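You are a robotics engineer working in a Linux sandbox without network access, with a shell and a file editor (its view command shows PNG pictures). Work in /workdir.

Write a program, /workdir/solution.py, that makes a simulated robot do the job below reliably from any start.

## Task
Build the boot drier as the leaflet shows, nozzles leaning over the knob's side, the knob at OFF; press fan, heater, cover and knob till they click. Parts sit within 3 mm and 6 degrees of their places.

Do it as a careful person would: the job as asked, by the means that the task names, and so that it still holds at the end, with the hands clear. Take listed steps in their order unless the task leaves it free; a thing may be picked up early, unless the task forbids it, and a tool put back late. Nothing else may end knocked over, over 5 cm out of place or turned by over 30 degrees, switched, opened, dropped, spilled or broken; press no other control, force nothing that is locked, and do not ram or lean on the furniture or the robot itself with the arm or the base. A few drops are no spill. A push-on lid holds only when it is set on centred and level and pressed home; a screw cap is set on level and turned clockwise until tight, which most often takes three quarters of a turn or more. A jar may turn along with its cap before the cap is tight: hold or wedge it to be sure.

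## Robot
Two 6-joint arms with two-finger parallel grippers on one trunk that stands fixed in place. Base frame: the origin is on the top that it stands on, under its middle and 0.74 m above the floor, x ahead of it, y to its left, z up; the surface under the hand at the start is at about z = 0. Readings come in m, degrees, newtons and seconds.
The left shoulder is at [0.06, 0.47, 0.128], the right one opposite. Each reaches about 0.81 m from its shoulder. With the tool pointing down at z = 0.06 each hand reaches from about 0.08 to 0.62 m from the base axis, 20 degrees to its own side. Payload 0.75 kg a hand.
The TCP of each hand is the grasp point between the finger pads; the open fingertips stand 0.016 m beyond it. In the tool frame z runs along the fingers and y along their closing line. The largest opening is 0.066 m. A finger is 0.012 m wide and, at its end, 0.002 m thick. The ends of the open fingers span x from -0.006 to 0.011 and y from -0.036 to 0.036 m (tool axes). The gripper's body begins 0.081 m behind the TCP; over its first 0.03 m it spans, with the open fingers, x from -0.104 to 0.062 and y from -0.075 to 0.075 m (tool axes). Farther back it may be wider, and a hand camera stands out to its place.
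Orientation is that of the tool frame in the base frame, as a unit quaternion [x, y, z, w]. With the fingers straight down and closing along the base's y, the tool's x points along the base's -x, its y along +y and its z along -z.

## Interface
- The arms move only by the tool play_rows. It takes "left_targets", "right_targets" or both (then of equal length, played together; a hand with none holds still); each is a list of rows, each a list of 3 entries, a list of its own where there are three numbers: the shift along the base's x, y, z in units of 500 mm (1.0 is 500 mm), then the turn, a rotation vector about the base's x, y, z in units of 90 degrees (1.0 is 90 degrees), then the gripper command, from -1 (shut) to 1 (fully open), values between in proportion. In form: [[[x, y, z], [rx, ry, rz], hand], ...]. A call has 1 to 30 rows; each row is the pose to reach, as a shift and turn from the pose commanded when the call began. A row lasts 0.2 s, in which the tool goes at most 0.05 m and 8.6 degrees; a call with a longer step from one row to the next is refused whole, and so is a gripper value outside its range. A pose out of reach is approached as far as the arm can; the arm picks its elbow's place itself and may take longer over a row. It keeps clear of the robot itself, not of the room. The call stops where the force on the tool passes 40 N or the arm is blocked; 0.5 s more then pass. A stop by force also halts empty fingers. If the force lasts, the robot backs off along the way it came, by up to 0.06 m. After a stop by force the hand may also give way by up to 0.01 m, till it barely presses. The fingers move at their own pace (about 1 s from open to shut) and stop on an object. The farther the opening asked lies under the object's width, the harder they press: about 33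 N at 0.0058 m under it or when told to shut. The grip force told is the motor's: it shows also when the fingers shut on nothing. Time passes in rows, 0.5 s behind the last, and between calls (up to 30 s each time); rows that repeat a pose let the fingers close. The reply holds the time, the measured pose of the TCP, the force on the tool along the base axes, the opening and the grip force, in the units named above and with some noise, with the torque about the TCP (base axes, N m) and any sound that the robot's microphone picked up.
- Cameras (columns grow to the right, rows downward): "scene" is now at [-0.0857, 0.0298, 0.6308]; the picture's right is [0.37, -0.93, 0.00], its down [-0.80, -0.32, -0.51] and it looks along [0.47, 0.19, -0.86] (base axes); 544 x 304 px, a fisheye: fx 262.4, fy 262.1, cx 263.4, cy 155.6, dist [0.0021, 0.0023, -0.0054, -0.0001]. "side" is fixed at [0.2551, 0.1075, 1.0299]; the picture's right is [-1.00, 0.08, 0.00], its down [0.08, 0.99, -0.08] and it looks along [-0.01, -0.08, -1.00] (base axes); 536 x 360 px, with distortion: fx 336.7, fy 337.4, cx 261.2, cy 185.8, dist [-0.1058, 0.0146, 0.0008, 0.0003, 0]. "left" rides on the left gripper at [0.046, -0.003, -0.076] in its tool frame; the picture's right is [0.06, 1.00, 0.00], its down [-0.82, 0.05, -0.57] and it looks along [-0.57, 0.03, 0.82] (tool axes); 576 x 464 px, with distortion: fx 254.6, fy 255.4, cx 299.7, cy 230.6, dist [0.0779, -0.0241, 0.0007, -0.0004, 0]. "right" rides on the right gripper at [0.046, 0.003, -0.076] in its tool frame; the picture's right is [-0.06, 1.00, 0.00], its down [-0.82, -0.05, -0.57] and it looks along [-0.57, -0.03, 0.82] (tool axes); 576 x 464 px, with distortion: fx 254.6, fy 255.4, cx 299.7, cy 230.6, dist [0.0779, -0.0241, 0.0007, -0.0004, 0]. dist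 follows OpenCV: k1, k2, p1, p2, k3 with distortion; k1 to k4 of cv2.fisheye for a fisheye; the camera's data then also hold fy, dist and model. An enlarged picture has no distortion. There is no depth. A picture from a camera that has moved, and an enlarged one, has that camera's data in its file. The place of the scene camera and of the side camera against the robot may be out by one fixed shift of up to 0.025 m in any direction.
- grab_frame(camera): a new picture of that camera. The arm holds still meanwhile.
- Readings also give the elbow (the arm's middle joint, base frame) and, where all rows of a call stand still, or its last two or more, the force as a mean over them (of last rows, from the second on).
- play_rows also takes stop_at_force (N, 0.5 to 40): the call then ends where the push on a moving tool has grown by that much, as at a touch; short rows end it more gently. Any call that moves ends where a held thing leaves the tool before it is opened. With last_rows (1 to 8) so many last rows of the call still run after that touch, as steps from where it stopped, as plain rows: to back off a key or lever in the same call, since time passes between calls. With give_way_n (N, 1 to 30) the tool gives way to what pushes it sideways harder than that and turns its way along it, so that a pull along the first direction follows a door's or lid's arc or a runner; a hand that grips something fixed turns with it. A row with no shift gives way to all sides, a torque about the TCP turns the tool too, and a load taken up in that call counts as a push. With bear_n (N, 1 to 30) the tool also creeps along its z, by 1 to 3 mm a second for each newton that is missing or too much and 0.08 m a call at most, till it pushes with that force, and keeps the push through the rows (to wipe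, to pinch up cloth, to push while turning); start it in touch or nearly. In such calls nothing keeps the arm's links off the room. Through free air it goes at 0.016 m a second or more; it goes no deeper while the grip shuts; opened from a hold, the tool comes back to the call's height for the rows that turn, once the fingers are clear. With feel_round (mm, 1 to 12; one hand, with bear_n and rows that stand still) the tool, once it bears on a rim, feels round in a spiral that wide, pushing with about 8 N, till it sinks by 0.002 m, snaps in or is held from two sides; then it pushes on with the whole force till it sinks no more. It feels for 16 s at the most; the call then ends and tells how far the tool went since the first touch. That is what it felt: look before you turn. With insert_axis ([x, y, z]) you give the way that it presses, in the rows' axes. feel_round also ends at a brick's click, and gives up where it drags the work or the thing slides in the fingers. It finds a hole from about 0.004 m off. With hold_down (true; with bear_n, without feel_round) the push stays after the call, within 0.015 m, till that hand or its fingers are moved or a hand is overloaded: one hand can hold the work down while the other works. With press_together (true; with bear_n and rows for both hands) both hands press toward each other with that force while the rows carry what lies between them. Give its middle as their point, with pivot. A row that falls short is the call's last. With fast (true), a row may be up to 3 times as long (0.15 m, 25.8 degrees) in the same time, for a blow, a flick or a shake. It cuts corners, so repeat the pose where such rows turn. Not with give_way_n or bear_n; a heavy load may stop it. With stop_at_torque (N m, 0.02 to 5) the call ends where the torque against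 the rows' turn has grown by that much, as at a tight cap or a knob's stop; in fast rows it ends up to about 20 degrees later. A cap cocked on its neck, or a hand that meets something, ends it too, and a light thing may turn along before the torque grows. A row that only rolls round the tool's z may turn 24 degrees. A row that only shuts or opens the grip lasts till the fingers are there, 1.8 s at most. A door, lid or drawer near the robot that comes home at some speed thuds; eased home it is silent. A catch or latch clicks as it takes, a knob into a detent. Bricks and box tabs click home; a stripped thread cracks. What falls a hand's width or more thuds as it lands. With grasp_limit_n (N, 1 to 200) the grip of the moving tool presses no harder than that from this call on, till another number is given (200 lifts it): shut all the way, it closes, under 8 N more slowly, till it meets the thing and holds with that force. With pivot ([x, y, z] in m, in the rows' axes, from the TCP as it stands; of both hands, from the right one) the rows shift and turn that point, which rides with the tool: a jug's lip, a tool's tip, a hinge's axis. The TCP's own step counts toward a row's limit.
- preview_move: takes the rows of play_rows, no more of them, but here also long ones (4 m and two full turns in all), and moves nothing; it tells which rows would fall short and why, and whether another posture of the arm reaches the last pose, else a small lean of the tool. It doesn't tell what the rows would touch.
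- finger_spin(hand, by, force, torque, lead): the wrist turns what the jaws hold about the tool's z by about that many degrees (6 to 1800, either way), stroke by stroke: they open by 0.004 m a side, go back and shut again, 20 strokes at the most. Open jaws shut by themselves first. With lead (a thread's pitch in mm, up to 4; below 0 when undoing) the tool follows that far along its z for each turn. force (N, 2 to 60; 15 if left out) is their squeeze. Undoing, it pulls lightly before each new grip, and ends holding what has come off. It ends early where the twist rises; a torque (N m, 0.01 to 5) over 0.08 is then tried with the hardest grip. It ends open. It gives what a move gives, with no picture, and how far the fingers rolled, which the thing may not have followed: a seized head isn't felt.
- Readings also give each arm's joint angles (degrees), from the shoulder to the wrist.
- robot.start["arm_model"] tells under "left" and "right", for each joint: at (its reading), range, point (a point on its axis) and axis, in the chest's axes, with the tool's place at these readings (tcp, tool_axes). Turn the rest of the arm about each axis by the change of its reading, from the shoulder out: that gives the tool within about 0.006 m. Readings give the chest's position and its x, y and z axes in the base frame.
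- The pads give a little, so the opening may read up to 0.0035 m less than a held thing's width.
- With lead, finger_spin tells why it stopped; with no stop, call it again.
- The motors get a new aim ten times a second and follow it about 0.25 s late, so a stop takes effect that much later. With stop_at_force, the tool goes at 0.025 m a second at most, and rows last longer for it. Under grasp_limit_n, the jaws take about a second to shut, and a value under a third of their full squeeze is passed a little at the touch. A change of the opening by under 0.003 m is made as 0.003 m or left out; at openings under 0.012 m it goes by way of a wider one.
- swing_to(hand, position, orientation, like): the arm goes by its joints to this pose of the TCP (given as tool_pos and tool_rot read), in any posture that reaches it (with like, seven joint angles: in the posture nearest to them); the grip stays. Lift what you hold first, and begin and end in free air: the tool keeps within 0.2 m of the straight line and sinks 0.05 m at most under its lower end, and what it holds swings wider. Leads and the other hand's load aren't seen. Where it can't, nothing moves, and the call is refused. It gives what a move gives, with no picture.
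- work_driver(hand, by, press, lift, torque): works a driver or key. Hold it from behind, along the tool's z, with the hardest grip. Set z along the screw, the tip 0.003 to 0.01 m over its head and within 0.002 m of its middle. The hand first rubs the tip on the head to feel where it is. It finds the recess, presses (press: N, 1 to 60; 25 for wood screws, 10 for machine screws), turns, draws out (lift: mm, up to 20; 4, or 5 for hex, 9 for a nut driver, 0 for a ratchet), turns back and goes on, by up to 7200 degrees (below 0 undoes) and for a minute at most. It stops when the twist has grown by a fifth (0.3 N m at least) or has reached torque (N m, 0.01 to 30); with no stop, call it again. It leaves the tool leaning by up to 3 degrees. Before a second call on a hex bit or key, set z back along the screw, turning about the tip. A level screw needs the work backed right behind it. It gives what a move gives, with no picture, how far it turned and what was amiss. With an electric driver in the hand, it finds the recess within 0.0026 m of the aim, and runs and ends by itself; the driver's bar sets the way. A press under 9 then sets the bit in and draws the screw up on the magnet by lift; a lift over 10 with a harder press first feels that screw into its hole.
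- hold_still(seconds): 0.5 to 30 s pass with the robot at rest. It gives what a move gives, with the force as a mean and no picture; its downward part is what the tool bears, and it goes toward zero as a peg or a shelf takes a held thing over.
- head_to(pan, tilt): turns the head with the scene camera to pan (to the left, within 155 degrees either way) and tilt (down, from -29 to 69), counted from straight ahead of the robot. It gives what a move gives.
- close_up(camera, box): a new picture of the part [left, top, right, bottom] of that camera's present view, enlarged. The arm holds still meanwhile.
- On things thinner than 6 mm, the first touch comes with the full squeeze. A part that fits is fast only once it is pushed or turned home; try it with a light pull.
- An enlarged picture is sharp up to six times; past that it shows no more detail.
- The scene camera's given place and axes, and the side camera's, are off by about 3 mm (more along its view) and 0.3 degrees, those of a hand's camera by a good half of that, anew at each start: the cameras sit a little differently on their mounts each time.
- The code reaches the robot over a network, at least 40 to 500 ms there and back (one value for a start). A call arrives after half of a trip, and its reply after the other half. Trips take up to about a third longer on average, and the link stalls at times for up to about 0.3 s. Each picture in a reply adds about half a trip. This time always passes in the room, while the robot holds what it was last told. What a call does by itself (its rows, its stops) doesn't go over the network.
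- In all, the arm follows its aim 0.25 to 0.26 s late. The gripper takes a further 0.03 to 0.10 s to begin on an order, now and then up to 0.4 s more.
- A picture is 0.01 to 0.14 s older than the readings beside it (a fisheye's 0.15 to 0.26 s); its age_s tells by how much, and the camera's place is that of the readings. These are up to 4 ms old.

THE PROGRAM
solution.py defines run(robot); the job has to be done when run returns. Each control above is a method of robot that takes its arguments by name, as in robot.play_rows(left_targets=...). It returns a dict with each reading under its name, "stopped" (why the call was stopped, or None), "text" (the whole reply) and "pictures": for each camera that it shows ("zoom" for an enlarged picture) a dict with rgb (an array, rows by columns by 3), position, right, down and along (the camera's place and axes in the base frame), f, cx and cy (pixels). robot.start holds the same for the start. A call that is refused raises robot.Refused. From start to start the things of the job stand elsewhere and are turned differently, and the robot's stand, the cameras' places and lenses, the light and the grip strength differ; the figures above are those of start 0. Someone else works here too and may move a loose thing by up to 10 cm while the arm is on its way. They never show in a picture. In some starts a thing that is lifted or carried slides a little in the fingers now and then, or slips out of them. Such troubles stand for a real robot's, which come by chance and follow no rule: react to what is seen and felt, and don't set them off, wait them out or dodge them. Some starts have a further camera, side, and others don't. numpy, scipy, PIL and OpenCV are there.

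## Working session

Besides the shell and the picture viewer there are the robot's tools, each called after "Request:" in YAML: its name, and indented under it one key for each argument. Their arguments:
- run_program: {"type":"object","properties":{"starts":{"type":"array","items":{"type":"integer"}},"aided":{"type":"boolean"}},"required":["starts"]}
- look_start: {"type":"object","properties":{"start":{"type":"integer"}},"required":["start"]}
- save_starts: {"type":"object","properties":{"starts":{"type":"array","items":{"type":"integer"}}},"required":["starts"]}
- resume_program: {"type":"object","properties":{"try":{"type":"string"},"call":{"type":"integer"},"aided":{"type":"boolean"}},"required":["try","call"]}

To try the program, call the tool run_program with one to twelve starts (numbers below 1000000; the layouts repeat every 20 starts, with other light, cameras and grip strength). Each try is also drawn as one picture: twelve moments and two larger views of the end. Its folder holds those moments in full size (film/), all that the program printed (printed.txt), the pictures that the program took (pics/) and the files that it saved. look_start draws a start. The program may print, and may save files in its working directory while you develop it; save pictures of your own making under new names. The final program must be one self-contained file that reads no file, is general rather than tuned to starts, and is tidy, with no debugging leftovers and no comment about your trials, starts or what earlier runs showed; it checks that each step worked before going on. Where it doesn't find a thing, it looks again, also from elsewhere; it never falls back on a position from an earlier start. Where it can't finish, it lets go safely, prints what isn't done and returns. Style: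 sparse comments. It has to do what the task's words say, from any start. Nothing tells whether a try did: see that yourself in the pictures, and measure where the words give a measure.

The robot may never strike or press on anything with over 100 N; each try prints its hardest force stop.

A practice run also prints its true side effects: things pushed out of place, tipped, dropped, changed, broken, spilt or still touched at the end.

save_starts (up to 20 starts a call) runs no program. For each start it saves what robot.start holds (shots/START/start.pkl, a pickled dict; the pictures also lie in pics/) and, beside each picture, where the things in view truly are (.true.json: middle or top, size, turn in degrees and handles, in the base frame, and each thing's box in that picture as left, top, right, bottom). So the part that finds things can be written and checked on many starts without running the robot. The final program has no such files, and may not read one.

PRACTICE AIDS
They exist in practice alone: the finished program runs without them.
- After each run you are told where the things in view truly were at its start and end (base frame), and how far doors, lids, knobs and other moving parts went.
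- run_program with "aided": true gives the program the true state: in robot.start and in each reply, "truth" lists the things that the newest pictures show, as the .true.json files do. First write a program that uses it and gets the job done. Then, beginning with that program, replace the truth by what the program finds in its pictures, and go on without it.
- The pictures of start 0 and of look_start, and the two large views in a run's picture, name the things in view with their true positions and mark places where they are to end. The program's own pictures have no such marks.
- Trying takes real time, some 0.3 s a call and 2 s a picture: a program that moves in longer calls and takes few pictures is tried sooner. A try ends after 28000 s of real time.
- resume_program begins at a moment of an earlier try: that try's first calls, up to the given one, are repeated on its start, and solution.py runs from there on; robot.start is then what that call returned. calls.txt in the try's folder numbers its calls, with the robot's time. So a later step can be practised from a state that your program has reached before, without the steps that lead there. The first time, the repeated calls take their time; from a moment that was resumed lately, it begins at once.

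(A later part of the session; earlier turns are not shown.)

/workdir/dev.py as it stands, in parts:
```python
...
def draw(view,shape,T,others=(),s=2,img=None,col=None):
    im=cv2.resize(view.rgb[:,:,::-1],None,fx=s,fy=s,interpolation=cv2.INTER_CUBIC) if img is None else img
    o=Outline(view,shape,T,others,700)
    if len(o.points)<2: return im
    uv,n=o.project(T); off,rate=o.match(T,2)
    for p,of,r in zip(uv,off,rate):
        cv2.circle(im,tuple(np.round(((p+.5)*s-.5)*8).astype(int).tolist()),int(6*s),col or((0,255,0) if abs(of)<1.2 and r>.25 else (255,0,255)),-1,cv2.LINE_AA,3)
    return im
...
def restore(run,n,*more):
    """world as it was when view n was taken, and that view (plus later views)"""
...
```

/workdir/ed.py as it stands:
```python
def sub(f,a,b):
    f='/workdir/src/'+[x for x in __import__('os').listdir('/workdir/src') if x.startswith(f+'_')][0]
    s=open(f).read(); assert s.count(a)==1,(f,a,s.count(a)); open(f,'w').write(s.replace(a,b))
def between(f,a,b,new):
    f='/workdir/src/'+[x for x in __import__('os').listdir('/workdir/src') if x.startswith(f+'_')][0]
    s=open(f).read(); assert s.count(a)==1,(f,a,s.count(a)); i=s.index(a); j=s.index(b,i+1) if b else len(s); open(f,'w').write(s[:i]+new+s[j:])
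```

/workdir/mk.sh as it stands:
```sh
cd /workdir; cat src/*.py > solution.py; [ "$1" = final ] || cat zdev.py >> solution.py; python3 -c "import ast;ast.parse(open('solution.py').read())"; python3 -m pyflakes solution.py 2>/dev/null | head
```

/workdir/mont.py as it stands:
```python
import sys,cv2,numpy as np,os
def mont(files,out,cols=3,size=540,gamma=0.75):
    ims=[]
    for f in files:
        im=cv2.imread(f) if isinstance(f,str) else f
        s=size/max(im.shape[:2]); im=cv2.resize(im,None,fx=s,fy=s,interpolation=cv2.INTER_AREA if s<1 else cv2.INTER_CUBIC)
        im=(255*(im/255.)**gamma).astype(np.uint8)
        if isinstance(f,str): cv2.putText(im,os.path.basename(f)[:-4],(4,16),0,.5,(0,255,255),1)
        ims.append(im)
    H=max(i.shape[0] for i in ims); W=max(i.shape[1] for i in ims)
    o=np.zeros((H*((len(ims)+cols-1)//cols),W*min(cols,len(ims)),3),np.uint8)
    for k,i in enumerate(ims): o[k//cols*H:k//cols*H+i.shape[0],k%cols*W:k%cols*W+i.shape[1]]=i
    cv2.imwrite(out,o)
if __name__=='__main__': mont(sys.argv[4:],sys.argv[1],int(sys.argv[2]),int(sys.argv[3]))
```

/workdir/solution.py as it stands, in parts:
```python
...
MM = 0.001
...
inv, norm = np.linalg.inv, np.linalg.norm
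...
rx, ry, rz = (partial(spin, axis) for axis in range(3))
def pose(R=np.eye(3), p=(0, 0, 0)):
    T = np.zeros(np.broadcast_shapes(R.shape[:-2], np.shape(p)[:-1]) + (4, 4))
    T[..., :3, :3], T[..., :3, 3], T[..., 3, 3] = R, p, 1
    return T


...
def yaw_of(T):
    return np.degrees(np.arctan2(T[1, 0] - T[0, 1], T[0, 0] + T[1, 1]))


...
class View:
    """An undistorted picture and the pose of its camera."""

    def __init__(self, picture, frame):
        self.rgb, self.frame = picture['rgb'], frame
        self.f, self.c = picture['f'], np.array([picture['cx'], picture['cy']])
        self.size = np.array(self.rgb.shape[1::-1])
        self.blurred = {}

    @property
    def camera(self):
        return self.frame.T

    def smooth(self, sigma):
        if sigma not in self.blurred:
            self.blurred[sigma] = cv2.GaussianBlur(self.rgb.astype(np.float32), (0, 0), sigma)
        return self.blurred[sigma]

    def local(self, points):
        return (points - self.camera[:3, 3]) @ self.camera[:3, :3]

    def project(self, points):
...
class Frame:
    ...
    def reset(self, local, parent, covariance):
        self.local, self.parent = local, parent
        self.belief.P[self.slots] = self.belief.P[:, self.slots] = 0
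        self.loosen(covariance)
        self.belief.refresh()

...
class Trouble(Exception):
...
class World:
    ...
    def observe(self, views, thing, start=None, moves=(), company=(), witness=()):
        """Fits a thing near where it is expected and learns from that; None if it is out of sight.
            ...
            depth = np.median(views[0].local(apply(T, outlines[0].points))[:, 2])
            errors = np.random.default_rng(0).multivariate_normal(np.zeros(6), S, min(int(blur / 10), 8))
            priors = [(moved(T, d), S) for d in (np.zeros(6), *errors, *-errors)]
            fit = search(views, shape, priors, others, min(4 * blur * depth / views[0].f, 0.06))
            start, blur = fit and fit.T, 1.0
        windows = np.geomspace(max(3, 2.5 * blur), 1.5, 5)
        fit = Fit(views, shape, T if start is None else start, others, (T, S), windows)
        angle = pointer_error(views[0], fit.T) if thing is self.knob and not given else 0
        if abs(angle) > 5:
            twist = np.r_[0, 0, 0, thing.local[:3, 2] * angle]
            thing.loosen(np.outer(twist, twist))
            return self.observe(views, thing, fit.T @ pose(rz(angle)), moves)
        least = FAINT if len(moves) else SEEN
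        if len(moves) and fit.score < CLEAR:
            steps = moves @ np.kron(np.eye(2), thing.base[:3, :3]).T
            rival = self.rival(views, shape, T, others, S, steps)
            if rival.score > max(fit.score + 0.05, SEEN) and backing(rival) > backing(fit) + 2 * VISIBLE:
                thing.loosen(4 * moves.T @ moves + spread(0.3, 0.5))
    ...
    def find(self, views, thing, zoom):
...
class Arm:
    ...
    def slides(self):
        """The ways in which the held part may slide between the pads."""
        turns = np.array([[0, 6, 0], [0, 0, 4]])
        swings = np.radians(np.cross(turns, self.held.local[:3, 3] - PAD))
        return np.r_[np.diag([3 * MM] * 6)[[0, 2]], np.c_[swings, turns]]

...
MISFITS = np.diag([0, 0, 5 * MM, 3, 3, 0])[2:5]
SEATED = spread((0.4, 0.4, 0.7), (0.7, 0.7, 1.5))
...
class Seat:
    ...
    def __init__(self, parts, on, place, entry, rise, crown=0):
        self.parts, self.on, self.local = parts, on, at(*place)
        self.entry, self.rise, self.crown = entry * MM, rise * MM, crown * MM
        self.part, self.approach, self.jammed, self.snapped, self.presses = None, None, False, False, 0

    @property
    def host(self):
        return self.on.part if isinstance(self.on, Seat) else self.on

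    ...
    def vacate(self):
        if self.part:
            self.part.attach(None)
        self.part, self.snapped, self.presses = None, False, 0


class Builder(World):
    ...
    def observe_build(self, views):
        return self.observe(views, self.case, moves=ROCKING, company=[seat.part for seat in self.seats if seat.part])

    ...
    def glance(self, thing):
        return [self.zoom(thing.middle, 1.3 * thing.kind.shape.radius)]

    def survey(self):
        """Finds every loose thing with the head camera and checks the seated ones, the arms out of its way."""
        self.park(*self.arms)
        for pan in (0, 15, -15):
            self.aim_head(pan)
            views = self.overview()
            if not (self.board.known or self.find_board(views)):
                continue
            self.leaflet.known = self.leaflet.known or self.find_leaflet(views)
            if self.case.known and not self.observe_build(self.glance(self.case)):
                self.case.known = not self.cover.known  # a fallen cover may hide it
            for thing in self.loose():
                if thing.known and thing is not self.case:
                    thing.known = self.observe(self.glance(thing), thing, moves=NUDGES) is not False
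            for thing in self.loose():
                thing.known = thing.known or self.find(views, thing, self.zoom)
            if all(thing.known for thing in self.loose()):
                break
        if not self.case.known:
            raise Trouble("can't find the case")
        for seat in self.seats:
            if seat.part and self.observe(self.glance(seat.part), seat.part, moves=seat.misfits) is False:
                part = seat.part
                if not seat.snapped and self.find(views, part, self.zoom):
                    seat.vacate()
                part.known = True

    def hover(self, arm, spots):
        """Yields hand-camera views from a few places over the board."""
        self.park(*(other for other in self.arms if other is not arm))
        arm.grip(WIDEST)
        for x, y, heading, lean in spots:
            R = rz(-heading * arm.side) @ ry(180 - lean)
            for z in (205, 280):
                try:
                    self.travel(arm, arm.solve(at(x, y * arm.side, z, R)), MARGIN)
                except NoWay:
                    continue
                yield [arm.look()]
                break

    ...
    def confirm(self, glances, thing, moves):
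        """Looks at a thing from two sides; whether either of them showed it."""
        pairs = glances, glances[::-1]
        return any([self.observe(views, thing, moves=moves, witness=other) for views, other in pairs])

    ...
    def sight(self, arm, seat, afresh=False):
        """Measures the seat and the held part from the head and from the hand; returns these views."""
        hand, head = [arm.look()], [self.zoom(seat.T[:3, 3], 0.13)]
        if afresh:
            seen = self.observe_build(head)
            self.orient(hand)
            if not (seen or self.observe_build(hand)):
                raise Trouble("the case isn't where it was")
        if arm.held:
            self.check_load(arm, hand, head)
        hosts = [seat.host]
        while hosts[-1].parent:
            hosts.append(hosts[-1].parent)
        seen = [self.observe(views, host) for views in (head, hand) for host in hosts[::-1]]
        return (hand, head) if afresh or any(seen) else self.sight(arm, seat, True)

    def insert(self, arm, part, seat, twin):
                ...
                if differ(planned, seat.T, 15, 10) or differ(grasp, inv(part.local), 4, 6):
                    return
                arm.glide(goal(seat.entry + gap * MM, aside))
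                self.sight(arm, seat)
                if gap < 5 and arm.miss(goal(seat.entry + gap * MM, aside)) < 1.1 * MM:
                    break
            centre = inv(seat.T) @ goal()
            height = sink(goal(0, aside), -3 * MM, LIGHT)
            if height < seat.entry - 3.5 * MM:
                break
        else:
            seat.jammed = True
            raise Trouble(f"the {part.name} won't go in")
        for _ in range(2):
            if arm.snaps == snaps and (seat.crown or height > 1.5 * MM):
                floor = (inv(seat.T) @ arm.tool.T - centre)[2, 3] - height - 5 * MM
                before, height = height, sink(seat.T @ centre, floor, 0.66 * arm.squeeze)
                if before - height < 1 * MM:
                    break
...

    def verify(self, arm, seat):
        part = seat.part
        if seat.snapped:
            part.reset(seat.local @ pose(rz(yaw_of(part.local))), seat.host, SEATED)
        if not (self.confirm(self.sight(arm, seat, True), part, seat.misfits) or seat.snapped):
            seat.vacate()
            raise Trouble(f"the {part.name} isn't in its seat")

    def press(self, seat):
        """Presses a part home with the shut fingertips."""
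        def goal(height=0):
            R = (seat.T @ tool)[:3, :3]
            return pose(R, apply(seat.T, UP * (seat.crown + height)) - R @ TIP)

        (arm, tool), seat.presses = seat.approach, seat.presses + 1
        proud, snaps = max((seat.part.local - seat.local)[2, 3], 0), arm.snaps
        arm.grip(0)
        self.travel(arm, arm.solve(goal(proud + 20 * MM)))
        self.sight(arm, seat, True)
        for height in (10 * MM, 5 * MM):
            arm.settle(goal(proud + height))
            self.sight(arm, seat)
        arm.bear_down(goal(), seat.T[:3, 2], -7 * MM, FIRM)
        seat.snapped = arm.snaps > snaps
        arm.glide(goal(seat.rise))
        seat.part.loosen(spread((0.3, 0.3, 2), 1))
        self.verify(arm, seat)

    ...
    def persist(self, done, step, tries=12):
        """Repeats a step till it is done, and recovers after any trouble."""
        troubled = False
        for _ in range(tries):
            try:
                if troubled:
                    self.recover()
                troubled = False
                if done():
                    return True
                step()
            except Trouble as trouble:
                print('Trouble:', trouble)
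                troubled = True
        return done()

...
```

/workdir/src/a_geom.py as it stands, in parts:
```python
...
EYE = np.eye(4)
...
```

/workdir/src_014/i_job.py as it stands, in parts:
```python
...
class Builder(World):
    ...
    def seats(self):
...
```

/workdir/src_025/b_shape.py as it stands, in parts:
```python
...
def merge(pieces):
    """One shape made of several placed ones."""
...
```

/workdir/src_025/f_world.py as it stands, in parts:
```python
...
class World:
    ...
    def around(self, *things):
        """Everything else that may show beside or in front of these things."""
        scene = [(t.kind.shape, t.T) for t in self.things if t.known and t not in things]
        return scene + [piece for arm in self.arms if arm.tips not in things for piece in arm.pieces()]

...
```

```bash
cd /workdir && python3 - <<'E'
from ed import *
sub('f','''        if abs(angle) > 5:
''','''        if abs(angle) > (5 if views[0].frame is self.eye else 1.5):
''')
sub('i','''        self.part, self.approach, self.jammed, self.snapped, self.presses = None, None, False, False, 0
''','''        self.part, self.approach, self.jammed, self.snapped, self.presses = None, None, False, False, 0
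        self.above = []
        if isinstance(on, Seat):
            on.above.append(self)
''')
sub('i','''    @property
    def misfits(self):
        return () if self.snapped else MISFITS
''','''    @property
    def firm(self):
        """Whether its part has clicked or bears another, and so is surely in place."""
        return self.snapped or any(seat.part for seat in self.above)
''')
between('i','''        for seat in self.seats:
            if seat.part and self.observe(self.glance(seat.part)''','    def hover(','''        for seat in self.seats[::-1]:
            part = seat.part
            if part and self.observe(self.glance(part), part, moves=() if seat.firm else MISFITS) is False:
                if not seat.firm and self.find(views, part, self.zoom):
                    seat.vacate()
                part.known = True

''')
between('i','''    def verify(''','    def press(','''    def verify(self, arm, seat):
        part = seat.part
        if seat.snapped:
            part.reset(seat.local @ pose(rz(yaw_of(part.local))), seat.host, SEATED)
        seen = self.confirm(self.sight(arm, seat, True), part, () if seat.firm else MISFITS)
        if not (seen or seat.firm):
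            seat.vacate()
            raise Trouble(f"the {part.name} isn't in its seat")

''')
sub('i','''            if height < seat.entry - 3.5 * MM:
                break
''','''            askew = part is self.knob and abs(yaw_of(inv(seat.T) @ part.T)) > 3
            if arm.snaps > snaps or height < seat.entry - 3.5 * MM and not askew:
                break
''')
E
cat > k4.py <<'E'
from dev import *
for run,ns in (('025_start110',(181,183,185,187,189,191)),('025_start54',(185,189,195,197)),('025_start75',(193,195,199,203)),('025_start53',(207,212,222,224)),('023_start100',(206,207,208,214,218))):
    out=[]
    for n in ns:
        w,v=restore(run,n); k=w.knob; T=k.T
        arm=next((a for a in w.arms if a.held),None)
        r=w.observe([v],k,moves=arm.slides() if arm else ())
        out.append('%d:%s %.1f'%(n,r,yaw_of(inv(T)@k.T)))
    print(run,out)
E
python3 k4.py; bash mk.sh final; python3 lint.py solution.py
```

```text
025_start110 ['181:True -3.6', '183:True -3.4', '185:True -3.2', '187:True -2.9', '189:True -3.5', '191:True -4.6']
025_start54 ['185:True 0.0', '189:True 0.0', '195:True -0.0', '197:True -0.0']
025_start75 ['193:True 1.1', '195:True -0.1', '199:True -0.2', '203:True -1.2']
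025_start53 ['207:True 0.6', '212:True 0.1', '222:True 0.0', '224:True -1.1']
023_start100 ['206:True 0.6', '207:True 0.8', '208:True 0.9', '214:True -0.2', '218:True -0.1']
unused top ['run']
unused methods []
attrs never read []
long [] lines 1943
```

```bash
cd /workdir && bash mk.sh && cp -r src src_026
```

```text
(no output)
```

Request:
run_program:
  starts: [111,112,116,117,118,119,120,121,122,123,124,130]

```text
start 111: the program ran to its end; ended at 1020 s after 666 calls; force stops 0; side effects: none; picture: runs/026_start111/film.png
truly, at the start (base frame, m): drier case middle [0.22, 0.038, 0.034], turned -59.0 degrees; air filter middle [0.41, 0.19, 0.024], turned -90.0 degrees; air tube middle [0.43, -0.28, 0.061], turned -90.0 degrees; toe nozzle middle [0.394, 0.317, 0.04], turned -123.0 degrees; air tube middle [0.365, -0.242, 0.061], turned 11.0 degrees; toe nozzle middle [0.26, -0.28, 0.04], turned -90.0 degrees; fan wheel middle [0.201, 0.245, 0.02], turned -38.0 degrees; heater block middle [0.395, 0.253, 0.015], turned -179.0 degrees; drier cover middle [0.34, -0.165, 0.022], turned 0.0 degrees; timer knob middle [0.294, 0.285, 0.015], turned 17.0 degrees; drier kit board middle [0.34, 0.025, 0.008], turned -90.0 degrees; drier leaflet middle [0.609, -0.058, 0.133], turned -92.0 degrees
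truly, at the end (base frame, m): drier case middle [0.222, 0.038, 0.034], turned -59.0 degrees; air filter middle [0.205, 0.113, 0.036], turned -59.0 degrees; air tube middle [0.274, 0.0, 0.12], turned -60.0 degrees; toe nozzle middle [0.204, 0.098, 0.189], turned -59.0 degrees; air tube middle [0.212, 0.102, 0.12], turned 121.0 degrees; toe nozzle middle [0.265, -0.005, 0.189], turned -60.0 degrees; fan wheel middle [0.239, 0.058, 0.039], turned 31.0 degrees; heater block middle [0.275, -0.002, 0.035], turned -59.0 degrees; drier cover middle [0.243, 0.051, 0.071], turned -59.0 degrees; timer knob middle [0.214, -0.036, 0.049], turned -60.0 degrees
The boot drier is built.
fil fan hea cov tub tub noz noz kno calls 666 pics 202 sim 1016 real 1249

start 112: the program ran to its end; ended at 1535 s after 830 calls; force stops 0; side effects: none; picture: runs/026_start112/film.png
truly, at the start (base frame, m): drier case middle [0.311, 0.043, 0.034], turned 130.0 degrees; air filter middle [0.41, 0.19, 0.024], turned -90.0 degrees; air tube middle [0.383, -0.257, 0.061], turned 81.0 degrees; toe nozzle middle [0.379, 0.326, 0.04], turned -48.0 degrees; air tube middle [0.327, -0.272, 0.061], turned 33.0 degrees; toe nozzle middle [0.253, -0.255, 0.04], turned -172.0 degrees; fan wheel middle [0.243, 0.222, 0.021], turned 96.0 degrees; heater block middle [0.344, 0.246, 0.015], turned 178.0 degrees; drier cover middle [0.34, -0.165, 0.022], turned 0.0 degrees; timer knob middle [0.199, 0.287, 0.014], turned -135.0 degrees; drier kit board middle [0.34, 0.025, 0.008], turned -90.0 degrees; drier leaflet middle [0.612, -0.038, 0.133], turned -93.0 degrees
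truly, at the end (base frame, m): drier case middle [0.311, 0.043, 0.034], turned 130.0 degrees; air filter middle [0.338, -0.028, 0.036], turned 130.0 degrees; air tube middle [0.33, -0.019, 0.12], turned -50.0 degrees; toe nozzle middle [0.262, 0.081, 0.189], turned 130.0 degrees; air tube middle [0.254, 0.074, 0.12], turned 130.0 degrees; toe nozzle middle [0.337, -0.013, 0.189], turned 130.0 degrees; fan wheel middle [0.297, 0.021, 0.039], turned -111.0 degrees; heater block middle [0.252, 0.075, 0.035], turned 130.0 degrees; drier cover middle [0.292, 0.027, 0.071], turned 130.0 degrees; timer knob middle [0.308, 0.118, 0.049], turned 129.0 degrees
Trouble: the case isn't where it was
Trouble: the case isn't where it was
Trouble: the case isn't where it was
The boot drier is built.
fil fan hea cov tub tub noz noz kno calls 830 pics 268 sim 1526 real 1824

start 116: the program ran to its end; ended at 1116 s after 644 calls; force stops 0; side effects: none; picture: runs/026_start116/film.png
truly, at the start (base frame, m): drier case middle [0.228, 0.021, 0.032], turned -158.0 degrees; air filter middle [0.41, 0.19, 0.024], turned -90.0 degrees; air tube middle [0.43, -0.28, 0.061], turned -90.0 degrees; toe nozzle middle [0.405, 0.32, 0.04], turned -90.0 degrees; air tube middle [0.355, -0.28, 0.061], turned -90.0 degrees; toe nozzle middle [0.189, -0.282, 0.038], turned -4.0 degrees; fan wheel middle [0.238, 0.329, 0.021], turned 34.0 degrees; heater block middle [0.215, 0.24, 0.015], turned 168.0 degrees; drier cover middle [0.34, -0.165, 0.022], turned 0.0 degrees; timer knob middle [0.349, 0.262, 0.015], turned -115.0 degrees; drier kit board middle [0.34, 0.025, 0.008], turned -90.0 degrees; drier leaflet middle [0.605, 0.019, 0.133], turned -91.0 degrees
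truly, at the end (base frame, m): drier case middle [0.228, 0.02, 0.032], turned -158.0 degrees; air filter middle [0.303, 0.026, 0.036], turned -158.0 degrees; air tube middle [0.18, -0.025, 0.118], turned 22.0 degrees; toe nozzle middle [0.174, -0.015, 0.186], turned -158.0 degrees; air tube middle [0.291, 0.021, 0.12], turned 22.0 degrees; toe nozzle middle [0.286, 0.03, 0.189], turned -158.0 degrees; fan wheel middle [0.244, 0.001, 0.038], turned -98.0 degrees; heater block middle [0.18, -0.026, 0.032], turned 22.0 degrees; drier cover middle [0.236, -0.002, 0.07], turned 22.0 degrees; timer knob middle [0.155, 0.04, 0.046], turned -159.0 degrees
The boot drier is built.
fil fan hea cov tub tub noz noz kno calls 644 pics 194 sim 1109 real 1398

start 117: the program ran to its end; ended at 973 s after 654 calls; force stops 0; side effects: none; picture: runs/026_start117/film.png
truly, at the start (base frame, m): drier case middle [0.311, 0.101, 0.034], turned -168.0 degrees; air filter middle [0.41, 0.24, 0.024], turned -90.0 degrees; air tube middle [0.43, -0.23, 0.061], turned -90.0 degrees; toe nozzle middle [0.376, 0.368, 0.04], turned -29.0 degrees; air tube middle [0.33, -0.199, 0.061], turned 136.0 degrees; toe nozzle middle [0.26, -0.23, 0.04], turned -90.0 degrees; fan wheel middle [0.207, 0.27, 0.021], turned -59.0 degrees; heater block middle [0.453, 0.303, 0.015], turned -10.0 degrees; drier cover middle [0.341, -0.072, 0.022], turned 171.0 degrees; timer knob middle [0.303, 0.33, 0.015], turned 172.0 degrees; drier kit board middle [0.34, 0.075, 0.008], turned -90.0 degrees; drier leaflet middle [0.611, 0.108, 0.133], turned -94.0 degrees
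truly, at the end (base frame, m): drier case middle [0.311, 0.1, 0.034], turned -168.0 degrees; air filter middle [0.386, 0.092, 0.036], turned -168.0 degrees; air tube middle [0.257, 0.064, 0.12], turned 12.0 degrees; toe nozzle middle [0.372, 0.1, 0.189], turned -167.0 degrees; air tube middle [0.374, 0.089, 0.12], turned -167.0 degrees; toe nozzle middle [0.255, 0.073, 0.189], turned -168.0 degrees; fan wheel middle [0.324, 0.078, 0.039], turned 12.0 degrees; heater block middle [0.255, 0.063, 0.035], turned 12.0 degrees; drier cover middle [0.316, 0.076, 0.071], turned -168.0 degrees; timer knob middle [0.242, 0.132, 0.049], turned -168.0 degrees
The boot drier is built.
fil fan hea cov tub tub noz noz kno calls 654 pics 191 sim 970 real 1279

start 118: the program ran to its end; ended at 1148 s after 652 calls; force stops 0; side effects: none; picture: runs/026_start118/film.png
truly, at the start (base frame, m): drier case middle [0.32, 0.075, 0.034], turned -90.0 degrees; air filter middle [0.41, 0.24, 0.024], turned -90.0 degrees; air tube middle [0.315, -0.226, 0.061], turned -84.0 degrees; toe nozzle middle [0.405, 0.37, 0.04], turned -90.0 degrees; air tube middle [0.207, 0.013, 0.061], turned -24.0 degrees; toe nozzle middle [0.225, -0.217, 0.04], turned -172.0 degrees; fan wheel middle [0.293, 0.326, 0.021], turned -111.0 degrees; heater block middle [0.231, 0.214, 0.015], turned 178.0 degrees; drier cover middle [0.34, -0.115, 0.022], turned 0.0 degrees; timer knob middle [0.209, 0.336, 0.015], turned -66.0 degrees; drier kit board middle [0.34, 0.075, 0.008], turned -90.0 degrees; drier leaflet middle [0.602, 0.113, 0.133], turned -89.0 degrees
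truly, at the end (base frame, m): drier case middle [0.32, 0.075, 0.034], turned -90.0 degrees; air filter middle [0.344, 0.147, 0.036], turned 90.0 degrees; air tube middle [0.345, 0.014, 0.12], turned -90.0 degrees; toe nozzle middle [0.335, 0.135, 0.189], turned -90.0 degrees; air tube middle [0.345, 0.134, 0.12], turned 90.0 degrees; toe nozzle middle [0.334, 0.014, 0.189], turned -90.0 degrees; fan wheel middle [0.345, 0.082, 0.039], turned -60.0 degrees; heater block middle [0.345, 0.012, 0.035], turned 90.0 degrees; drier cover middle [0.345, 0.074, 0.071], turned 90.0 degrees; timer knob middle [0.275, 0.014, 0.049], turned -90.0 degrees
The boot drier is built.
fil fan hea cov tub tub noz noz kno calls 652 pics 191 sim 1140 real 1375

start 119: the program ran to its end; ended at 1466 s after 712 calls; force stops 0; side effects: none; picture: runs/026_start119/film.png
truly, at the start (base frame, m): drier case middle [0.265, 0.018, 0.034], turned -24.0 degrees; air filter middle [0.41, 0.19, 0.024], turned -90.0 degrees; air tube middle [0.405, -0.272, 0.061], turned -30.0 degrees; toe nozzle middle [0.428, 0.279, 0.04], turned 56.0 degrees; air tube middle [0.144, -0.259, 0.018], turned 17.0 degrees; toe nozzle middle [0.293, -0.269, 0.04], turned -33.0 degrees; fan wheel middle [0.317, 0.186, 0.021], turned -118.0 degrees; heater block middle [0.214, 0.251, 0.015], turned 177.0 degrees; drier cover middle [0.34, -0.165, 0.022], turned 0.0 degrees; timer knob middle [0.339, 0.296, 0.015], turned 18.0 degrees; drier kit board middle [0.34, 0.025, 0.008], turned -90.0 degrees; drier leaflet middle [0.607, 0.113, 0.133], turned -87.0 degrees
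truly, at the end (base frame, m): drier case middle [0.265, 0.018, 0.034], turned -24.0 degrees; air filter middle [0.209, 0.071, 0.036], turned -24.0 degrees; air tube middle [0.221, 0.065, 0.12], turned -24.0 degrees; toe nozzle middle [0.217, 0.056, 0.189], turned -24.0 degrees; air tube middle [0.33, 0.016, 0.12], turned -24.0 degrees; toe nozzle middle [0.326, 0.006, 0.189], turned -24.0 degrees; fan wheel middle [0.268, 0.044, 0.039], turned 156.0 degrees; heater block middle [0.332, 0.015, 0.035], turned 156.0 degrees; drier cover middle [0.275, 0.041, 0.071], turned -24.0 degrees; timer knob middle [0.302, -0.048, 0.049], turned -25.0 degrees
The boot drier is built.
fil fan hea cov tub tub noz noz kno calls 712 pics 200 sim 1454 real 1723

start 120: the program ran to its end; ended at 1188 s after 733 calls; force stops 0; side effects: none; picture: runs/026_start120/film.png
truly, at the start (base frame, m): drier case middle [0.269, 0.042, 0.034], turned 23.0 degrees; air filter middle [0.41, 0.19, 0.024], turned -90.0 degrees; air tube middle [0.446, -0.273, 0.061], turned 100.0 degrees; toe nozzle middle [0.455, 0.272, 0.04], turned 17.0 degrees; air tube middle [0.374, -0.266, 0.061], turned -155.0 degrees; toe nozzle middle [0.234, -0.273, 0.04], turned -96.0 degrees; fan wheel middle [0.231, 0.214, 0.021], turned 120.0 degrees; heater block middle [0.378, 0.248, 0.015], turned -178.0 degrees; drier cover middle [0.34, -0.165, 0.022], turned 0.0 degrees; timer knob middle [0.305, 0.273, 0.015], turned -54.0 degrees; drier kit board middle [0.34, 0.025, 0.008], turned -90.0 degrees; drier leaflet middle [0.613, 0.127, 0.133], turned -94.0 degrees
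truly, at the end (base frame, m): drier case middle [0.269, 0.041, 0.034], turned 23.0 degrees; air filter middle [0.194, 0.036, 0.037], turned -157.0 degrees; air tube middle [0.315, 0.087, 0.12], turned -157.0 degrees; toe nozzle middle [0.318, 0.078, 0.189], turned 23.0 degrees; air tube middle [0.204, 0.04, 0.12], turned 23.0 degrees; toe nozzle middle [0.208, 0.031, 0.189], turned 23.0 degrees; fan wheel middle [0.252, 0.061, 0.039], turned -38.0 degrees; heater block middle [0.317, 0.088, 0.035], turned 23.0 degrees; drier cover middle [0.26, 0.064, 0.071], turned 23.0 degrees; timer knob middle [0.342, 0.022, 0.049], turned 22.0 degrees
The boot drier is built.
fil fan hea? + hea cov tub tub noz noz kno calls 733 pics 212 sim 1184 real 1498

start 121: the program ran to its end; ended at 1255 s after 733 calls; force stops 0; side effects: none; picture: runs/026_start121/film.png
truly, at the start (base frame, m): drier case middle [0.32, 0.025, 0.034], turned -90.0 degrees; air filter middle [0.41, 0.19, 0.024], turned -90.0 degrees; air tube middle [0.447, -0.257, 0.061], turned 94.0 degrees; toe nozzle middle [0.371, 0.307, 0.04], turned 78.0 degrees; air tube middle [0.208, -0.04, 0.061], turned -78.0 degrees; toe nozzle middle [0.296, -0.273, 0.04], turned 74.0 degrees; fan wheel middle [0.318, 0.195, 0.021], turned 149.0 degrees; heater block middle [0.269, 0.298, 0.015], turned -180.0 degrees; drier cover middle [0.34, -0.165, 0.022], turned 0.0 degrees; timer knob middle [0.195, 0.311, 0.013], turned -142.0 degrees; drier kit board middle [0.34, 0.025, 0.008], turned -90.0 degrees; drier leaflet middle [0.603, 0.022, 0.133], turned -92.0 degrees
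truly, at the end (base frame, m): drier case middle [0.32, 0.025, 0.034], turned -90.0 degrees; air filter middle [0.344, 0.097, 0.036], turned 90.0 degrees; air tube middle [0.344, -0.036, 0.12], turned 90.0 degrees; toe nozzle middle [0.335, 0.084, 0.189], turned -90.0 degrees; air tube middle [0.344, 0.084, 0.12], turned -90.0 degrees; toe nozzle middle [0.333, -0.035, 0.189], turned -90.0 degrees; fan wheel middle [0.344, 0.032, 0.039], turned 0.0 degrees; heater block middle [0.344, -0.038, 0.035], turned -90.0 degrees; drier cover middle [0.344, 0.024, 0.071], turned -90.0 degrees; timer knob middle [0.274, -0.035, 0.049], turned -89.0 degrees
Trouble: stopped in row 28 (left hand): the held thing left the tool; the commanded pose is now the measured one
The boot drier is built.
fil fan hea cov tub tub noz noz kno calls 733 pics 219 sim 1248 real 1465

start 122: the program ran to its end; ended at 1059 s after 685 calls; force stops 0; side effects: none; picture: runs/026_start122/film.png
truly, at the start (base frame, m): drier case middle [0.287, 0.061, 0.034], turned 171.0 degrees; air filter middle [0.41, 0.19, 0.024], turned -90.0 degrees; air tube middle [0.438, -0.265, 0.061], turned -80.0 degrees; toe nozzle middle [0.428, 0.335, 0.04], turned -108.0 degrees; air tube middle [0.341, -0.256, 0.061], turned -46.0 degrees; toe nozzle middle [0.194, -0.275, 0.039], turned 167.0 degrees; fan wheel middle [0.255, 0.212, 0.021], turned 28.0 degrees; heater block middle [0.423, 0.253, 0.015], turned 175.0 degrees; drier cover middle [0.34, -0.165, 0.022], turned 0.0 degrees; timer knob middle [0.23, 0.332, 0.015], turned 45.0 degrees; drier kit board middle [0.34, 0.025, 0.008], turned -90.0 degrees; drier leaflet middle [0.6, 0.069, 0.133], turned -92.0 degrees
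truly, at the end (base frame, m): drier case middle [0.287, 0.061, 0.034], turned 171.0 degrees; air filter middle [0.354, 0.025, 0.036], turned -9.0 degrees; air tube middle [0.224, 0.046, 0.12], turned -10.0 degrees; toe nozzle middle [0.343, 0.037, 0.189], turned 171.0 degrees; air tube middle [0.342, 0.027, 0.12], turned -9.0 degrees; toe nozzle middle [0.225, 0.057, 0.189], turned 170.0 degrees; fan wheel middle [0.291, 0.035, 0.039], turned 81.0 degrees; heater block middle [0.222, 0.047, 0.035], turned 171.0 degrees; drier cover middle [0.283, 0.037, 0.071], turned 171.0 degrees; timer knob middle [0.235, 0.115, 0.049], turned 169.0 degrees
Trouble: the nozzle isn't where it was
The boot drier is built.
fil fan hea cov tub tub noz noz kno calls 685 pics 208 sim 1055 real 1281

start 123: the program ran to its end; ended at 858 s after 575 calls; force stops 0; side effects: none; picture: runs/026_start123/film.png
truly, at the start (base frame, m): drier case middle [0.313, 0.078, 0.034], turned -178.0 degrees; air filter middle [0.41, 0.19, 0.024], turned -90.0 degrees; air tube middle [0.274, -0.281, 0.061], turned 111.0 degrees; toe nozzle middle [0.413, 0.329, 0.04], turned 95.0 degrees; air tube middle [0.45, -0.27, 0.061], turned 120.0 degrees; toe nozzle middle [0.19, -0.274, 0.038], turned 157.0 degrees; fan wheel middle [0.248, 0.221, 0.021], turned 116.0 degrees; heater block middle [0.41, 0.25, 0.023], turned -90.0 degrees; drier cover middle [0.34, -0.165, 0.022], turned 0.0 degrees; timer knob middle [0.325, 0.286, 0.015], turned 118.0 degrees; drier kit board middle [0.34, 0.025, 0.008], turned -90.0 degrees; drier leaflet middle [0.6, 0.073, 0.133], turned -90.0 degrees
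truly, at the end (base frame, m): drier case middle [0.313, 0.077, 0.034], turned -178.0 degrees; air filter middle [0.385, 0.056, 0.036], turned 2.0 degrees; air tube middle [0.254, 0.051, 0.12], turned -178.0 degrees; toe nozzle middle [0.373, 0.064, 0.189], turned -178.0 degrees; air tube middle [0.374, 0.054, 0.12], turned -178.0 degrees; toe nozzle middle [0.254, 0.061, 0.189], turned -178.0 degrees; fan wheel middle [0.322, 0.053, 0.039], turned -148.0 degrees; heater block middle [0.252, 0.051, 0.035], turned 2.0 degrees; drier cover middle [0.314, 0.053, 0.071], turned -178.0 degrees; timer knob middle [0.252, 0.121, 0.049], turned -179.0 degrees
The boot drier is built.
fil fan hea cov tub tub noz noz kno calls 575 pics 173 sim 855 real 1050

start 124: the program ran to its end; ended at 1010 s after 644 calls; force stops 0; side effects: none; picture: runs/026_start124/film.png
truly, at the start (base frame, m): drier case middle [0.267, 0.033, 0.032], turned -1.0 degrees; air filter middle [0.41, 0.24, 0.024], turned -90.0 degrees; air tube middle [0.43, -0.23, 0.061], turned -90.0 degrees; toe nozzle middle [0.352, 0.351, 0.04], turned -99.0 degrees; air tube middle [0.324, -0.217, 0.061], turned 70.0 degrees; toe nozzle middle [0.26, -0.23, 0.04], turned -90.0 degrees; fan wheel middle [0.262, 0.299, 0.021], turned -141.0 degrees; heater block middle [0.41, 0.3, 0.023], turned -90.0 degrees; drier cover middle [0.34, -0.115, 0.022], turned 0.0 degrees; timer knob middle [0.248, 0.185, 0.015], turned 61.0 degrees; drier kit board middle [0.34, 0.075, 0.008], turned -90.0 degrees; drier leaflet middle [0.596, 0.07, 0.133], turned -91.0 degrees
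truly, at the end (base frame, m): drier case middle [0.267, 0.032, 0.032], turned 0.0 degrees; air filter middle [0.195, 0.057, 0.033], turned 180.0 degrees; air tube middle [0.326, 0.056, 0.12], turned 0.0 degrees; toe nozzle middle [0.325, 0.047, 0.189], turned 0.0 degrees; air tube middle [0.206, 0.057, 0.118], turned 179.0 degrees; toe nozzle middle [0.205, 0.046, 0.187], turned -1.0 degrees; fan wheel middle [0.259, 0.057, 0.037], turned 60.0 degrees; heater block middle [0.329, 0.056, 0.035], turned 180.0 degrees; drier cover middle [0.266, 0.056, 0.07], turned 180.0 degrees; timer knob middle [0.327, -0.014, 0.049], turned -1.0 degrees
The boot drier is built.
fil fan hea cov tub tub noz noz kno calls 644 pics 188 sim 1006 real 1254

start 130: the program ran to its end; ended at 1118 s after 723 calls; force stops 0; side effects: none; picture: runs/026_start130/film.png
truly, at the start (base frame, m): drier case middle [0.32, 0.025, 0.034], turned -90.0 degrees; air filter middle [0.41, 0.19, 0.024], turned -90.0 degrees; air tube middle [0.254, -0.285, 0.061], turned 5.0 degrees; toe nozzle middle [0.339, 0.326, 0.04], turned 27.0 degrees; air tube middle [0.132, -0.203, 0.014], turned -69.0 degrees; toe nozzle middle [0.164, -0.016, 0.018], turned -60.0 degrees; fan wheel middle [0.314, 0.249, 0.021], turned -179.0 degrees; heater block middle [0.41, 0.25, 0.023], turned -90.0 degrees; drier cover middle [0.34, -0.165, 0.022], turned 0.0 degrees; timer knob middle [0.223, 0.286, 0.015], turned 27.0 degrees; drier kit board middle [0.34, 0.025, 0.008], turned -90.0 degrees; drier leaflet middle [0.618, 0.048, 0.133], turned -90.0 degrees
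truly, at the end (base frame, m): drier case middle [0.32, 0.024, 0.034], turned -90.0 degrees; air filter middle [0.345, 0.096, 0.036], turned 90.0 degrees; air tube middle [0.345, 0.084, 0.12], turned -91.0 degrees; toe nozzle middle [0.334, 0.085, 0.189], turned -91.0 degrees; air tube middle [0.344, -0.036, 0.12], turned -90.0 degrees; toe nozzle middle [0.335, -0.036, 0.189], turned -90.0 degrees; fan wheel middle [0.345, 0.032, 0.039], turned -90.0 degrees; heater block middle [0.344, -0.038, 0.035], turned -89.0 degrees; drier cover middle [0.345, 0.024, 0.071], turned -90.0 degrees; timer knob middle [0.274, -0.036, 0.049], turned -92.0 degrees
The boot drier is built.
fil fan hea? + hea cov tub tub noz noz kno? + kno calls 723 pics 213 sim 1114 real 1371
```

```bash
cd /workdir && ls runs/026_start112 | grep -v "^v[0-9]" ; grep -nE "PICK|SET|INSERT|TROUBLE|SURVEY|SEATED" runs/026_start112/log.txt | cut -c1-110 | sed -n '1,60p' | grep -B3 -A2 TROUBLE; n=$(grep -n "TROUBLE" runs/026_start112/log.txt | head -1 | cut -d: -f1); sed -n "$((n-14)),$((n+1))p" runs/026_start112/log.txt | cut -c1-130
```

```text
calls.txt
film
film.png
log.txt
pics
printed.txt
snaps.bin
solution.py
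389:294 568 SEATED heater snap True done True [ 0.1 -0.   0.4 -0.2 -0.4 -0.2]
391:295 577 PICK right cover 40 lean 0 [ 340.3 -164.9   22.4] tilt 0
412:312 607 INSERT cover lean 0
416:317 620 TROUBLE ("the case isn't where it was",)
428:335 644 SURVEY []
429:335 644 INSERT cover lean 0
433:340 669 TROUBLE ("the case isn't where it was",)
445:358 692 SURVEY []
446:358 692 INSERT cover lean 0
454:363 716 INSERT cover lean 0
468:374 732 TROUBLE ("the case isn't where it was",)
480:392 756 SURVEY []
481:392 756 INSERT cover lean 0
302 591    obs v89 cover True 0.69 448 [-0.1 -0.2  0.  -0.2 -0.1 -0. ] 
303 594   glide r [  0.7   0.3 -14.4   0.1  -0.1   0.1] err [ 0.3  0.3  0.6  0.1 -0.2 -0.1] F [ 0.5  1.5 -0.3] 
305 596    obs v90 cover True 0.65 321 [ 0.1 -0.1  0.1 -0.1  0.  -0. ] 
306 598   glide r [-0.2 -0.4 -3.5 -0.1  0.2  0.1] err [ 0.2  0.6 -0.1  0.2 -0.1  0.1] F [ 0.4 -0.4 -0.3] 
307 600   grip 0 -> 39.2 [-0.4 -0.6 -0.2]
308 602   glide r [ 0.  0. 14.  0.  0.  0.] err [-0.7 -0.9 -2.1 -0.4  0.4  0.1] F [ 0.4  0.1 -4.5] 
309 605   glide r [ 0.  0. 31.  0.  0.  0.] err [-0.7 -0.2 -2.  -0.3  0.2 -0.1] F [ 0.2 -0.1 -1.5] 
312 607    obs v91 cover True 0.61 294 [-0.   0.1  0.1 -0.   0.1 -0. ] 
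312 607    obs v92 cover True 0.63 342 [ 0.9  0.  -0.3  0.2  0.  -0. ] 
312 607  in hand [ 0.6 -0.   0.  -0.1 -0.1  0. ]
312 607 INSERT cover lean 0
314 619   swing r 2 [  66.2   42.1   47.4   -2.6   89.9 -155.6] err [ 0.  -0.1  0.4  0.  -0.3  0.1]
317 620    obs v94 case+ False 0.22 113 [-0.1  0.  -0.2 -0.1  0.1  0. ] 
317 620    obs v93 board+ True 0.69 19 [ 1.6 -0.9 -0.9 -0.1 -0.2  0. ] 
317 620 TROUBLE ("the case isn't where it was",)
318 626   glide r [ 0.  0. 45.  0.  0.  0.] err [ 0.2  0.6 -0.  -0.  -0.1 -0.2] F [3.1 7.3 0.6] 
```

```bash
cd /workdir && sed -n '428,530p' runs/026_start112/log.txt | grep -E "obs|sight|TROUBLE|INSERT|swing|SEATED|bear" | cut -c1-120 | head -60; cat > k5.py <<'E'
from dev import *
import sys
run=sys.argv[1]; ims=[]
for n in map(int,sys.argv[2:]):
    w,v=restore(run,n); c=[s.part for s in w.seats if s.part]
    sh=merge([(t.kind.shape,t.T) for t in (w.case,*c)])
    im=draw(v,sh,EYE,w.around(w.case,*c)); cv2.imwrite('v/k%d.jpg'%n,im); ims.append('v/k%d.jpg'%n)
mont(ims,'v/m.png',2,600)
E
python3 k5.py 026_start112 93 94
```

```text
335 644 INSERT cover lean 0
337 667   swing r 1 [  66.2   42.1   46.9   -2.8   90.5 -155.4] err [ 0.1 -0.4  0.5 -0.3 -0.2  0.2]
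340 669    obs v107 case+ False 0.21 122 [ 0.1  0.1 -0.2 -0.1  0.1  0.1] 
340 669    obs v106 board+ True 0.69 18 [ 1.2 -0.4 -0.6 -0.  -0.2  0. ] 
340 669 TROUBLE ("the case isn't where it was",)
344 689   swing r 1 [  0.  -36.6 111.7   0.1 104.7   0.1] err [ 0.  -0.1 -0.3  0.1  0.2  0.1]
350 692    obs v110 case+ True 0.41 711 [-0.1  0.   0.3  0.  -0.   0.1] 
351 692    obs v111 tube True 0.60 162 [-0.5  0.2  0.5 -0.   0.  -0. ] 
352 692    obs v112 tube True 0.59 166 [-0.1  0.1  0.2 -0.  -0.  -0. ] 
353 692    obs v113 nozzle True 0.65 257 [ 0.3 -0.3 -0.6 -0.  -0.   0. ] 
354 692    obs v114 nozzle True 0.57 195 [ 0.1 -0.2 -0.   0.   0.  -0. ] 
355 692    obs v115 knob True 0.59 124 [ 2.6  2.9 -6.  -0.1  0.1  0.1] 
356 692    obs v116 heater True 0.58 93 [ 1.6  0.5 -2.9 -0.   0.   0. ] 
357 692    obs v117 fan True 0.43 411 [-0.8 -0.2  0.9 -0.   0.  -0. ] 
358 692    obs v118 filter True 0.69 134 [ 0.4 -0.  -0.5 -0.1 -0.1  0. ] 
358 692 INSERT cover lean 0
360 715   swing r 1 [  65.9   42.8   45.4   -2.5   91.5 -155.9] err [-0.2  0.2 -1.1 -0.   0.7 -0.2]
363 716    obs v120 case+ True 0.22 140 [ 0.  -0.   0.  -0.2  0.   0. ] 
363 716    obs v119 board+ True 0.71 20 [ 1.  -0.4 -0.5 -0.1 -0.1 -0. ] 
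363 716    obs v119 cover True 0.63 363 [ 0.   0.1 -6.6  0.  -0.2  0.2] 
363 716    obs v120 cover True 0.60 357 [ 0.5 -0.4 -1.5 -0.1  0.6  0.1] 
363 716    obs v120 case False 0.27 84 [-0.   0.  -0.  -0.1  0.  -0. ] 
363 716  sight [-0.7 -1.4 31.9  0.2 -0.4  0.3]
363 716 INSERT cover lean 0
364 721   swing r 1 [  66.2   42.3   45.6   -2.9   91.2 -155.2] err [-0.1 -0.2  0.5  0.  -0.6  0.1]
367 723    obs v122 case+ True 0.25 142 [-0.   0.   0.  -0.1  0.   0. ] 
367 723    obs v121 board+ True 0.73 23 [ 0.2 -0.4 -0.3 -0.1 -0.  -0. ] 
367 723    obs v121 cover True 0.63 365 [ 0.   0.   0.   0.1 -0.1  0. ] 
367 723    obs v122 cover True 0.59 357 [ 0.6 -0.1 -0.4 -0.1  0.2 -0. ] 
367 723    obs v122 case False 0.25 83 [-0.   0.1 -0.1 -0.1  0.   0. ] 
367 723  sight [-0.2 -1.2 34.2 -0.2 -0.2 -0.2]
371 729    obs v123 cover True 0.64 369 [ 0.   0.1  0.   0.1 -0.2  0. ] 
371 729    obs v124 cover True 0.58 348 [ 0.1  0.1 -0.5 -0.1  0.1 -0.1] 
371 729    obs v124 case False 0.29 99 [ 0.2 -0.  -0.1 -0.   0.  -0. ] 
374 732    obs v126 case+ False 0.21 89 [ 0.3 -0.2 -0.3 -0.1  0.  -0.1] 
374 732    obs v125 board+ True 0.75 30 [ 0.4 -0.7 -0.6 -0.1 -0.  -0. ] 
374 732 TROUBLE ("the case isn't where it was",)
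378 753   swing r 1 [  0.2 -36.5 111.9   0.  104.6  -0. ] err [ 0.2 -0.1 -0.1 -0.   0.2 -0. ]
384 756    obs v129 case+ True 0.41 709 [-0.1  0.1  0.3  0.  -0.1  0.1] 
385 756    obs v130 tube True 0.60 162 [-0.5  0.2  0.5  0.   0.  -0. ] 
386 756    obs v131 tube True 0.59 166 [-0.1  0.1  0.2  0.  -0.   0. ] 
387 756    obs v132 nozzle True 0.65 256 [ 0.4 -0.3 -0.6  0.  -0.   0. ] 
388 756    obs v133 nozzle True 0.58 197 [-0.  -0.1 -0.   0.   0.   0. ] 
389 756    obs v134 knob True 0.59 124 [ 2.5  2.7 -5.7 -0.1  0.1  0. ] 
390 756    obs v135 heater True 0.57 92 [ 1.6  0.5 -2.7 -0.   0.   0. ] 
391 756    obs v136 fan True 0.43 411 [-0.8 -0.2  1.  -0.   0.  -0. ] 
392 756    obs v137 filter True 0.70 134 [ 0.4 -0.  -0.5 -0.1 -0.   0. ] 
392 756 INSERT cover lean 0
394 779   swing r 1 [  65.9   42.6   44.8   -2.6   92.2 -155.4] err [-0.2 -0.1 -0.2 -0.1  0.1  0. ]
397 780    obs v139 case+ True 0.27 159 [ 0.   0.   0.  -0.1  0.   0.1] 
397 780    obs v138 board+ True 0.72 22 [ 0.7 -0.3 -0.4 -0.  -0.1  0. ] 
397 780    obs v138 cover True 0.64 369 [-0.   0.   0.   0.1 -0.1  0. ] 
397 780    obs v139 cover True 0.59 354 [ 0.7 -0.4 -1.  -0.2  0.5  0.1] 
397 780    obs v139 case False 0.28 91 [-0.   0.  -0.  -0.1  0.  -0. ] 
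397 780  sight [-1.5 -0.9 36.8  0.2 -0.3 -0.1]
401 786    obs v140 cover True 0.64 373 [ 0.   0.1  0.   0.1 -0.1  0. ] 
401 786    obs v141 cover True 0.59 352 [ 0.   0.  -0.6 -0.1  0.1 -0.1] 
401 786    obs v141 case False 0.25 83 [ 0.   0.1  0.  -0.   0.  -0. ] 
404 790    obs v143 case+ True 0.24 98 [ 0.4 -0.2 -0.2 -0.1 -0.1 -0.1] 
404 790    obs v142 board+ True 0.75 30 [ 0.4 -0.8 -0.7 -0.2  0.  -0.1] 
```

View /workdir/v/m.png

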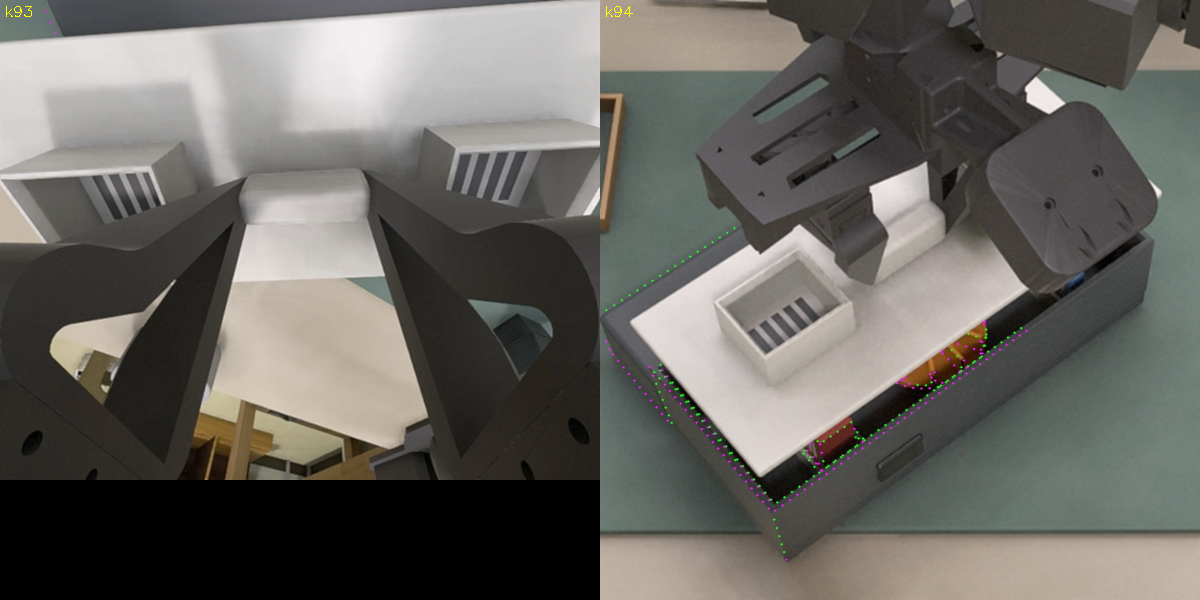

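```bash
cd /workdir && python3 - <<'E'
from ed import *
sub('i','''        self.above = []
''','''        self.above, self.doubts = [], 0
''')
sub('i','''        """Measures the seat and the held part from the head and from the hand; returns these views."""
''','''        """Measures the seat and the held part from the head and from the hand; returns these views.

        The hand and its load may hide the case, so after two more surveys its known place is trusted."""
''')
sub('i','''            if not (seen or self.observe_build(hand)):
''','''            if not (seen or self.observe_build(hand)) and seat.doubts < 2:
                seat.doubts += 1
''')
sub('i','''            except Trouble as trouble:
                print(''','''            except (Trouble, ValueError, cv2.error) as trouble:
                print(''')
E
bash mk.sh final; python3 lint.py solution.py; cp -r src src_027; cp solution.py final_027.py; grep -n "#" solution.py | cut -c1-120; grep -cE "open\(|truth|import (os|sys|json|pickle|time)" solution.py
```

```text
unused top ['run']
unused methods []
attrs never read []
long [] lines 1946
20:# ---------------------------------------------------------------- geometry
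88:# ---------------------------------------------------------------- shapes
160:# ---------------------------------------------------------------- the kit (mm)
339:# ---------------------------------------------------------------- fitting shapes to pictures
579:# ---------------------------------------------------------------- what is believed about poses
672:# ---------------------------------------------------------------- finding things
676:FAINT, SEEN, CLEAR = 0.22, 0.3, 0.65  # shares of an outline that match
677:VISIBLE = 20  # pixels of outline
678:PERCHES = np.array([14, 38, 62]) * MM  # heights at which a fallen part may lie on something
985:# ---------------------------------------------------------------- the arms
990:STIFFNESS = np.array([1.0, 6.5, 4.5, 0.65, 2.0, 0.5])  # N m per degree
994:                   [-36, -24, 21, 5.3, 26], [16, -3.3, 8.7, 0, 2]])  # z, x range, y range from the tip's inner face
1303:# ---------------------------------------------------------------- planning
1505:# ---------------------------------------------------------------- the job
1511:GENTLE, LIGHT, FIRM = 7, 11, 33  # N
1512:SURVEY_POSES = ((230, 190, 25, 0), (260, 90, 70, 12), (330, 250, -10, -12))  # x, y, heading, lean
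1612:                self.case.known = not self.cover.known  # a fallen cover may hide it
0
```

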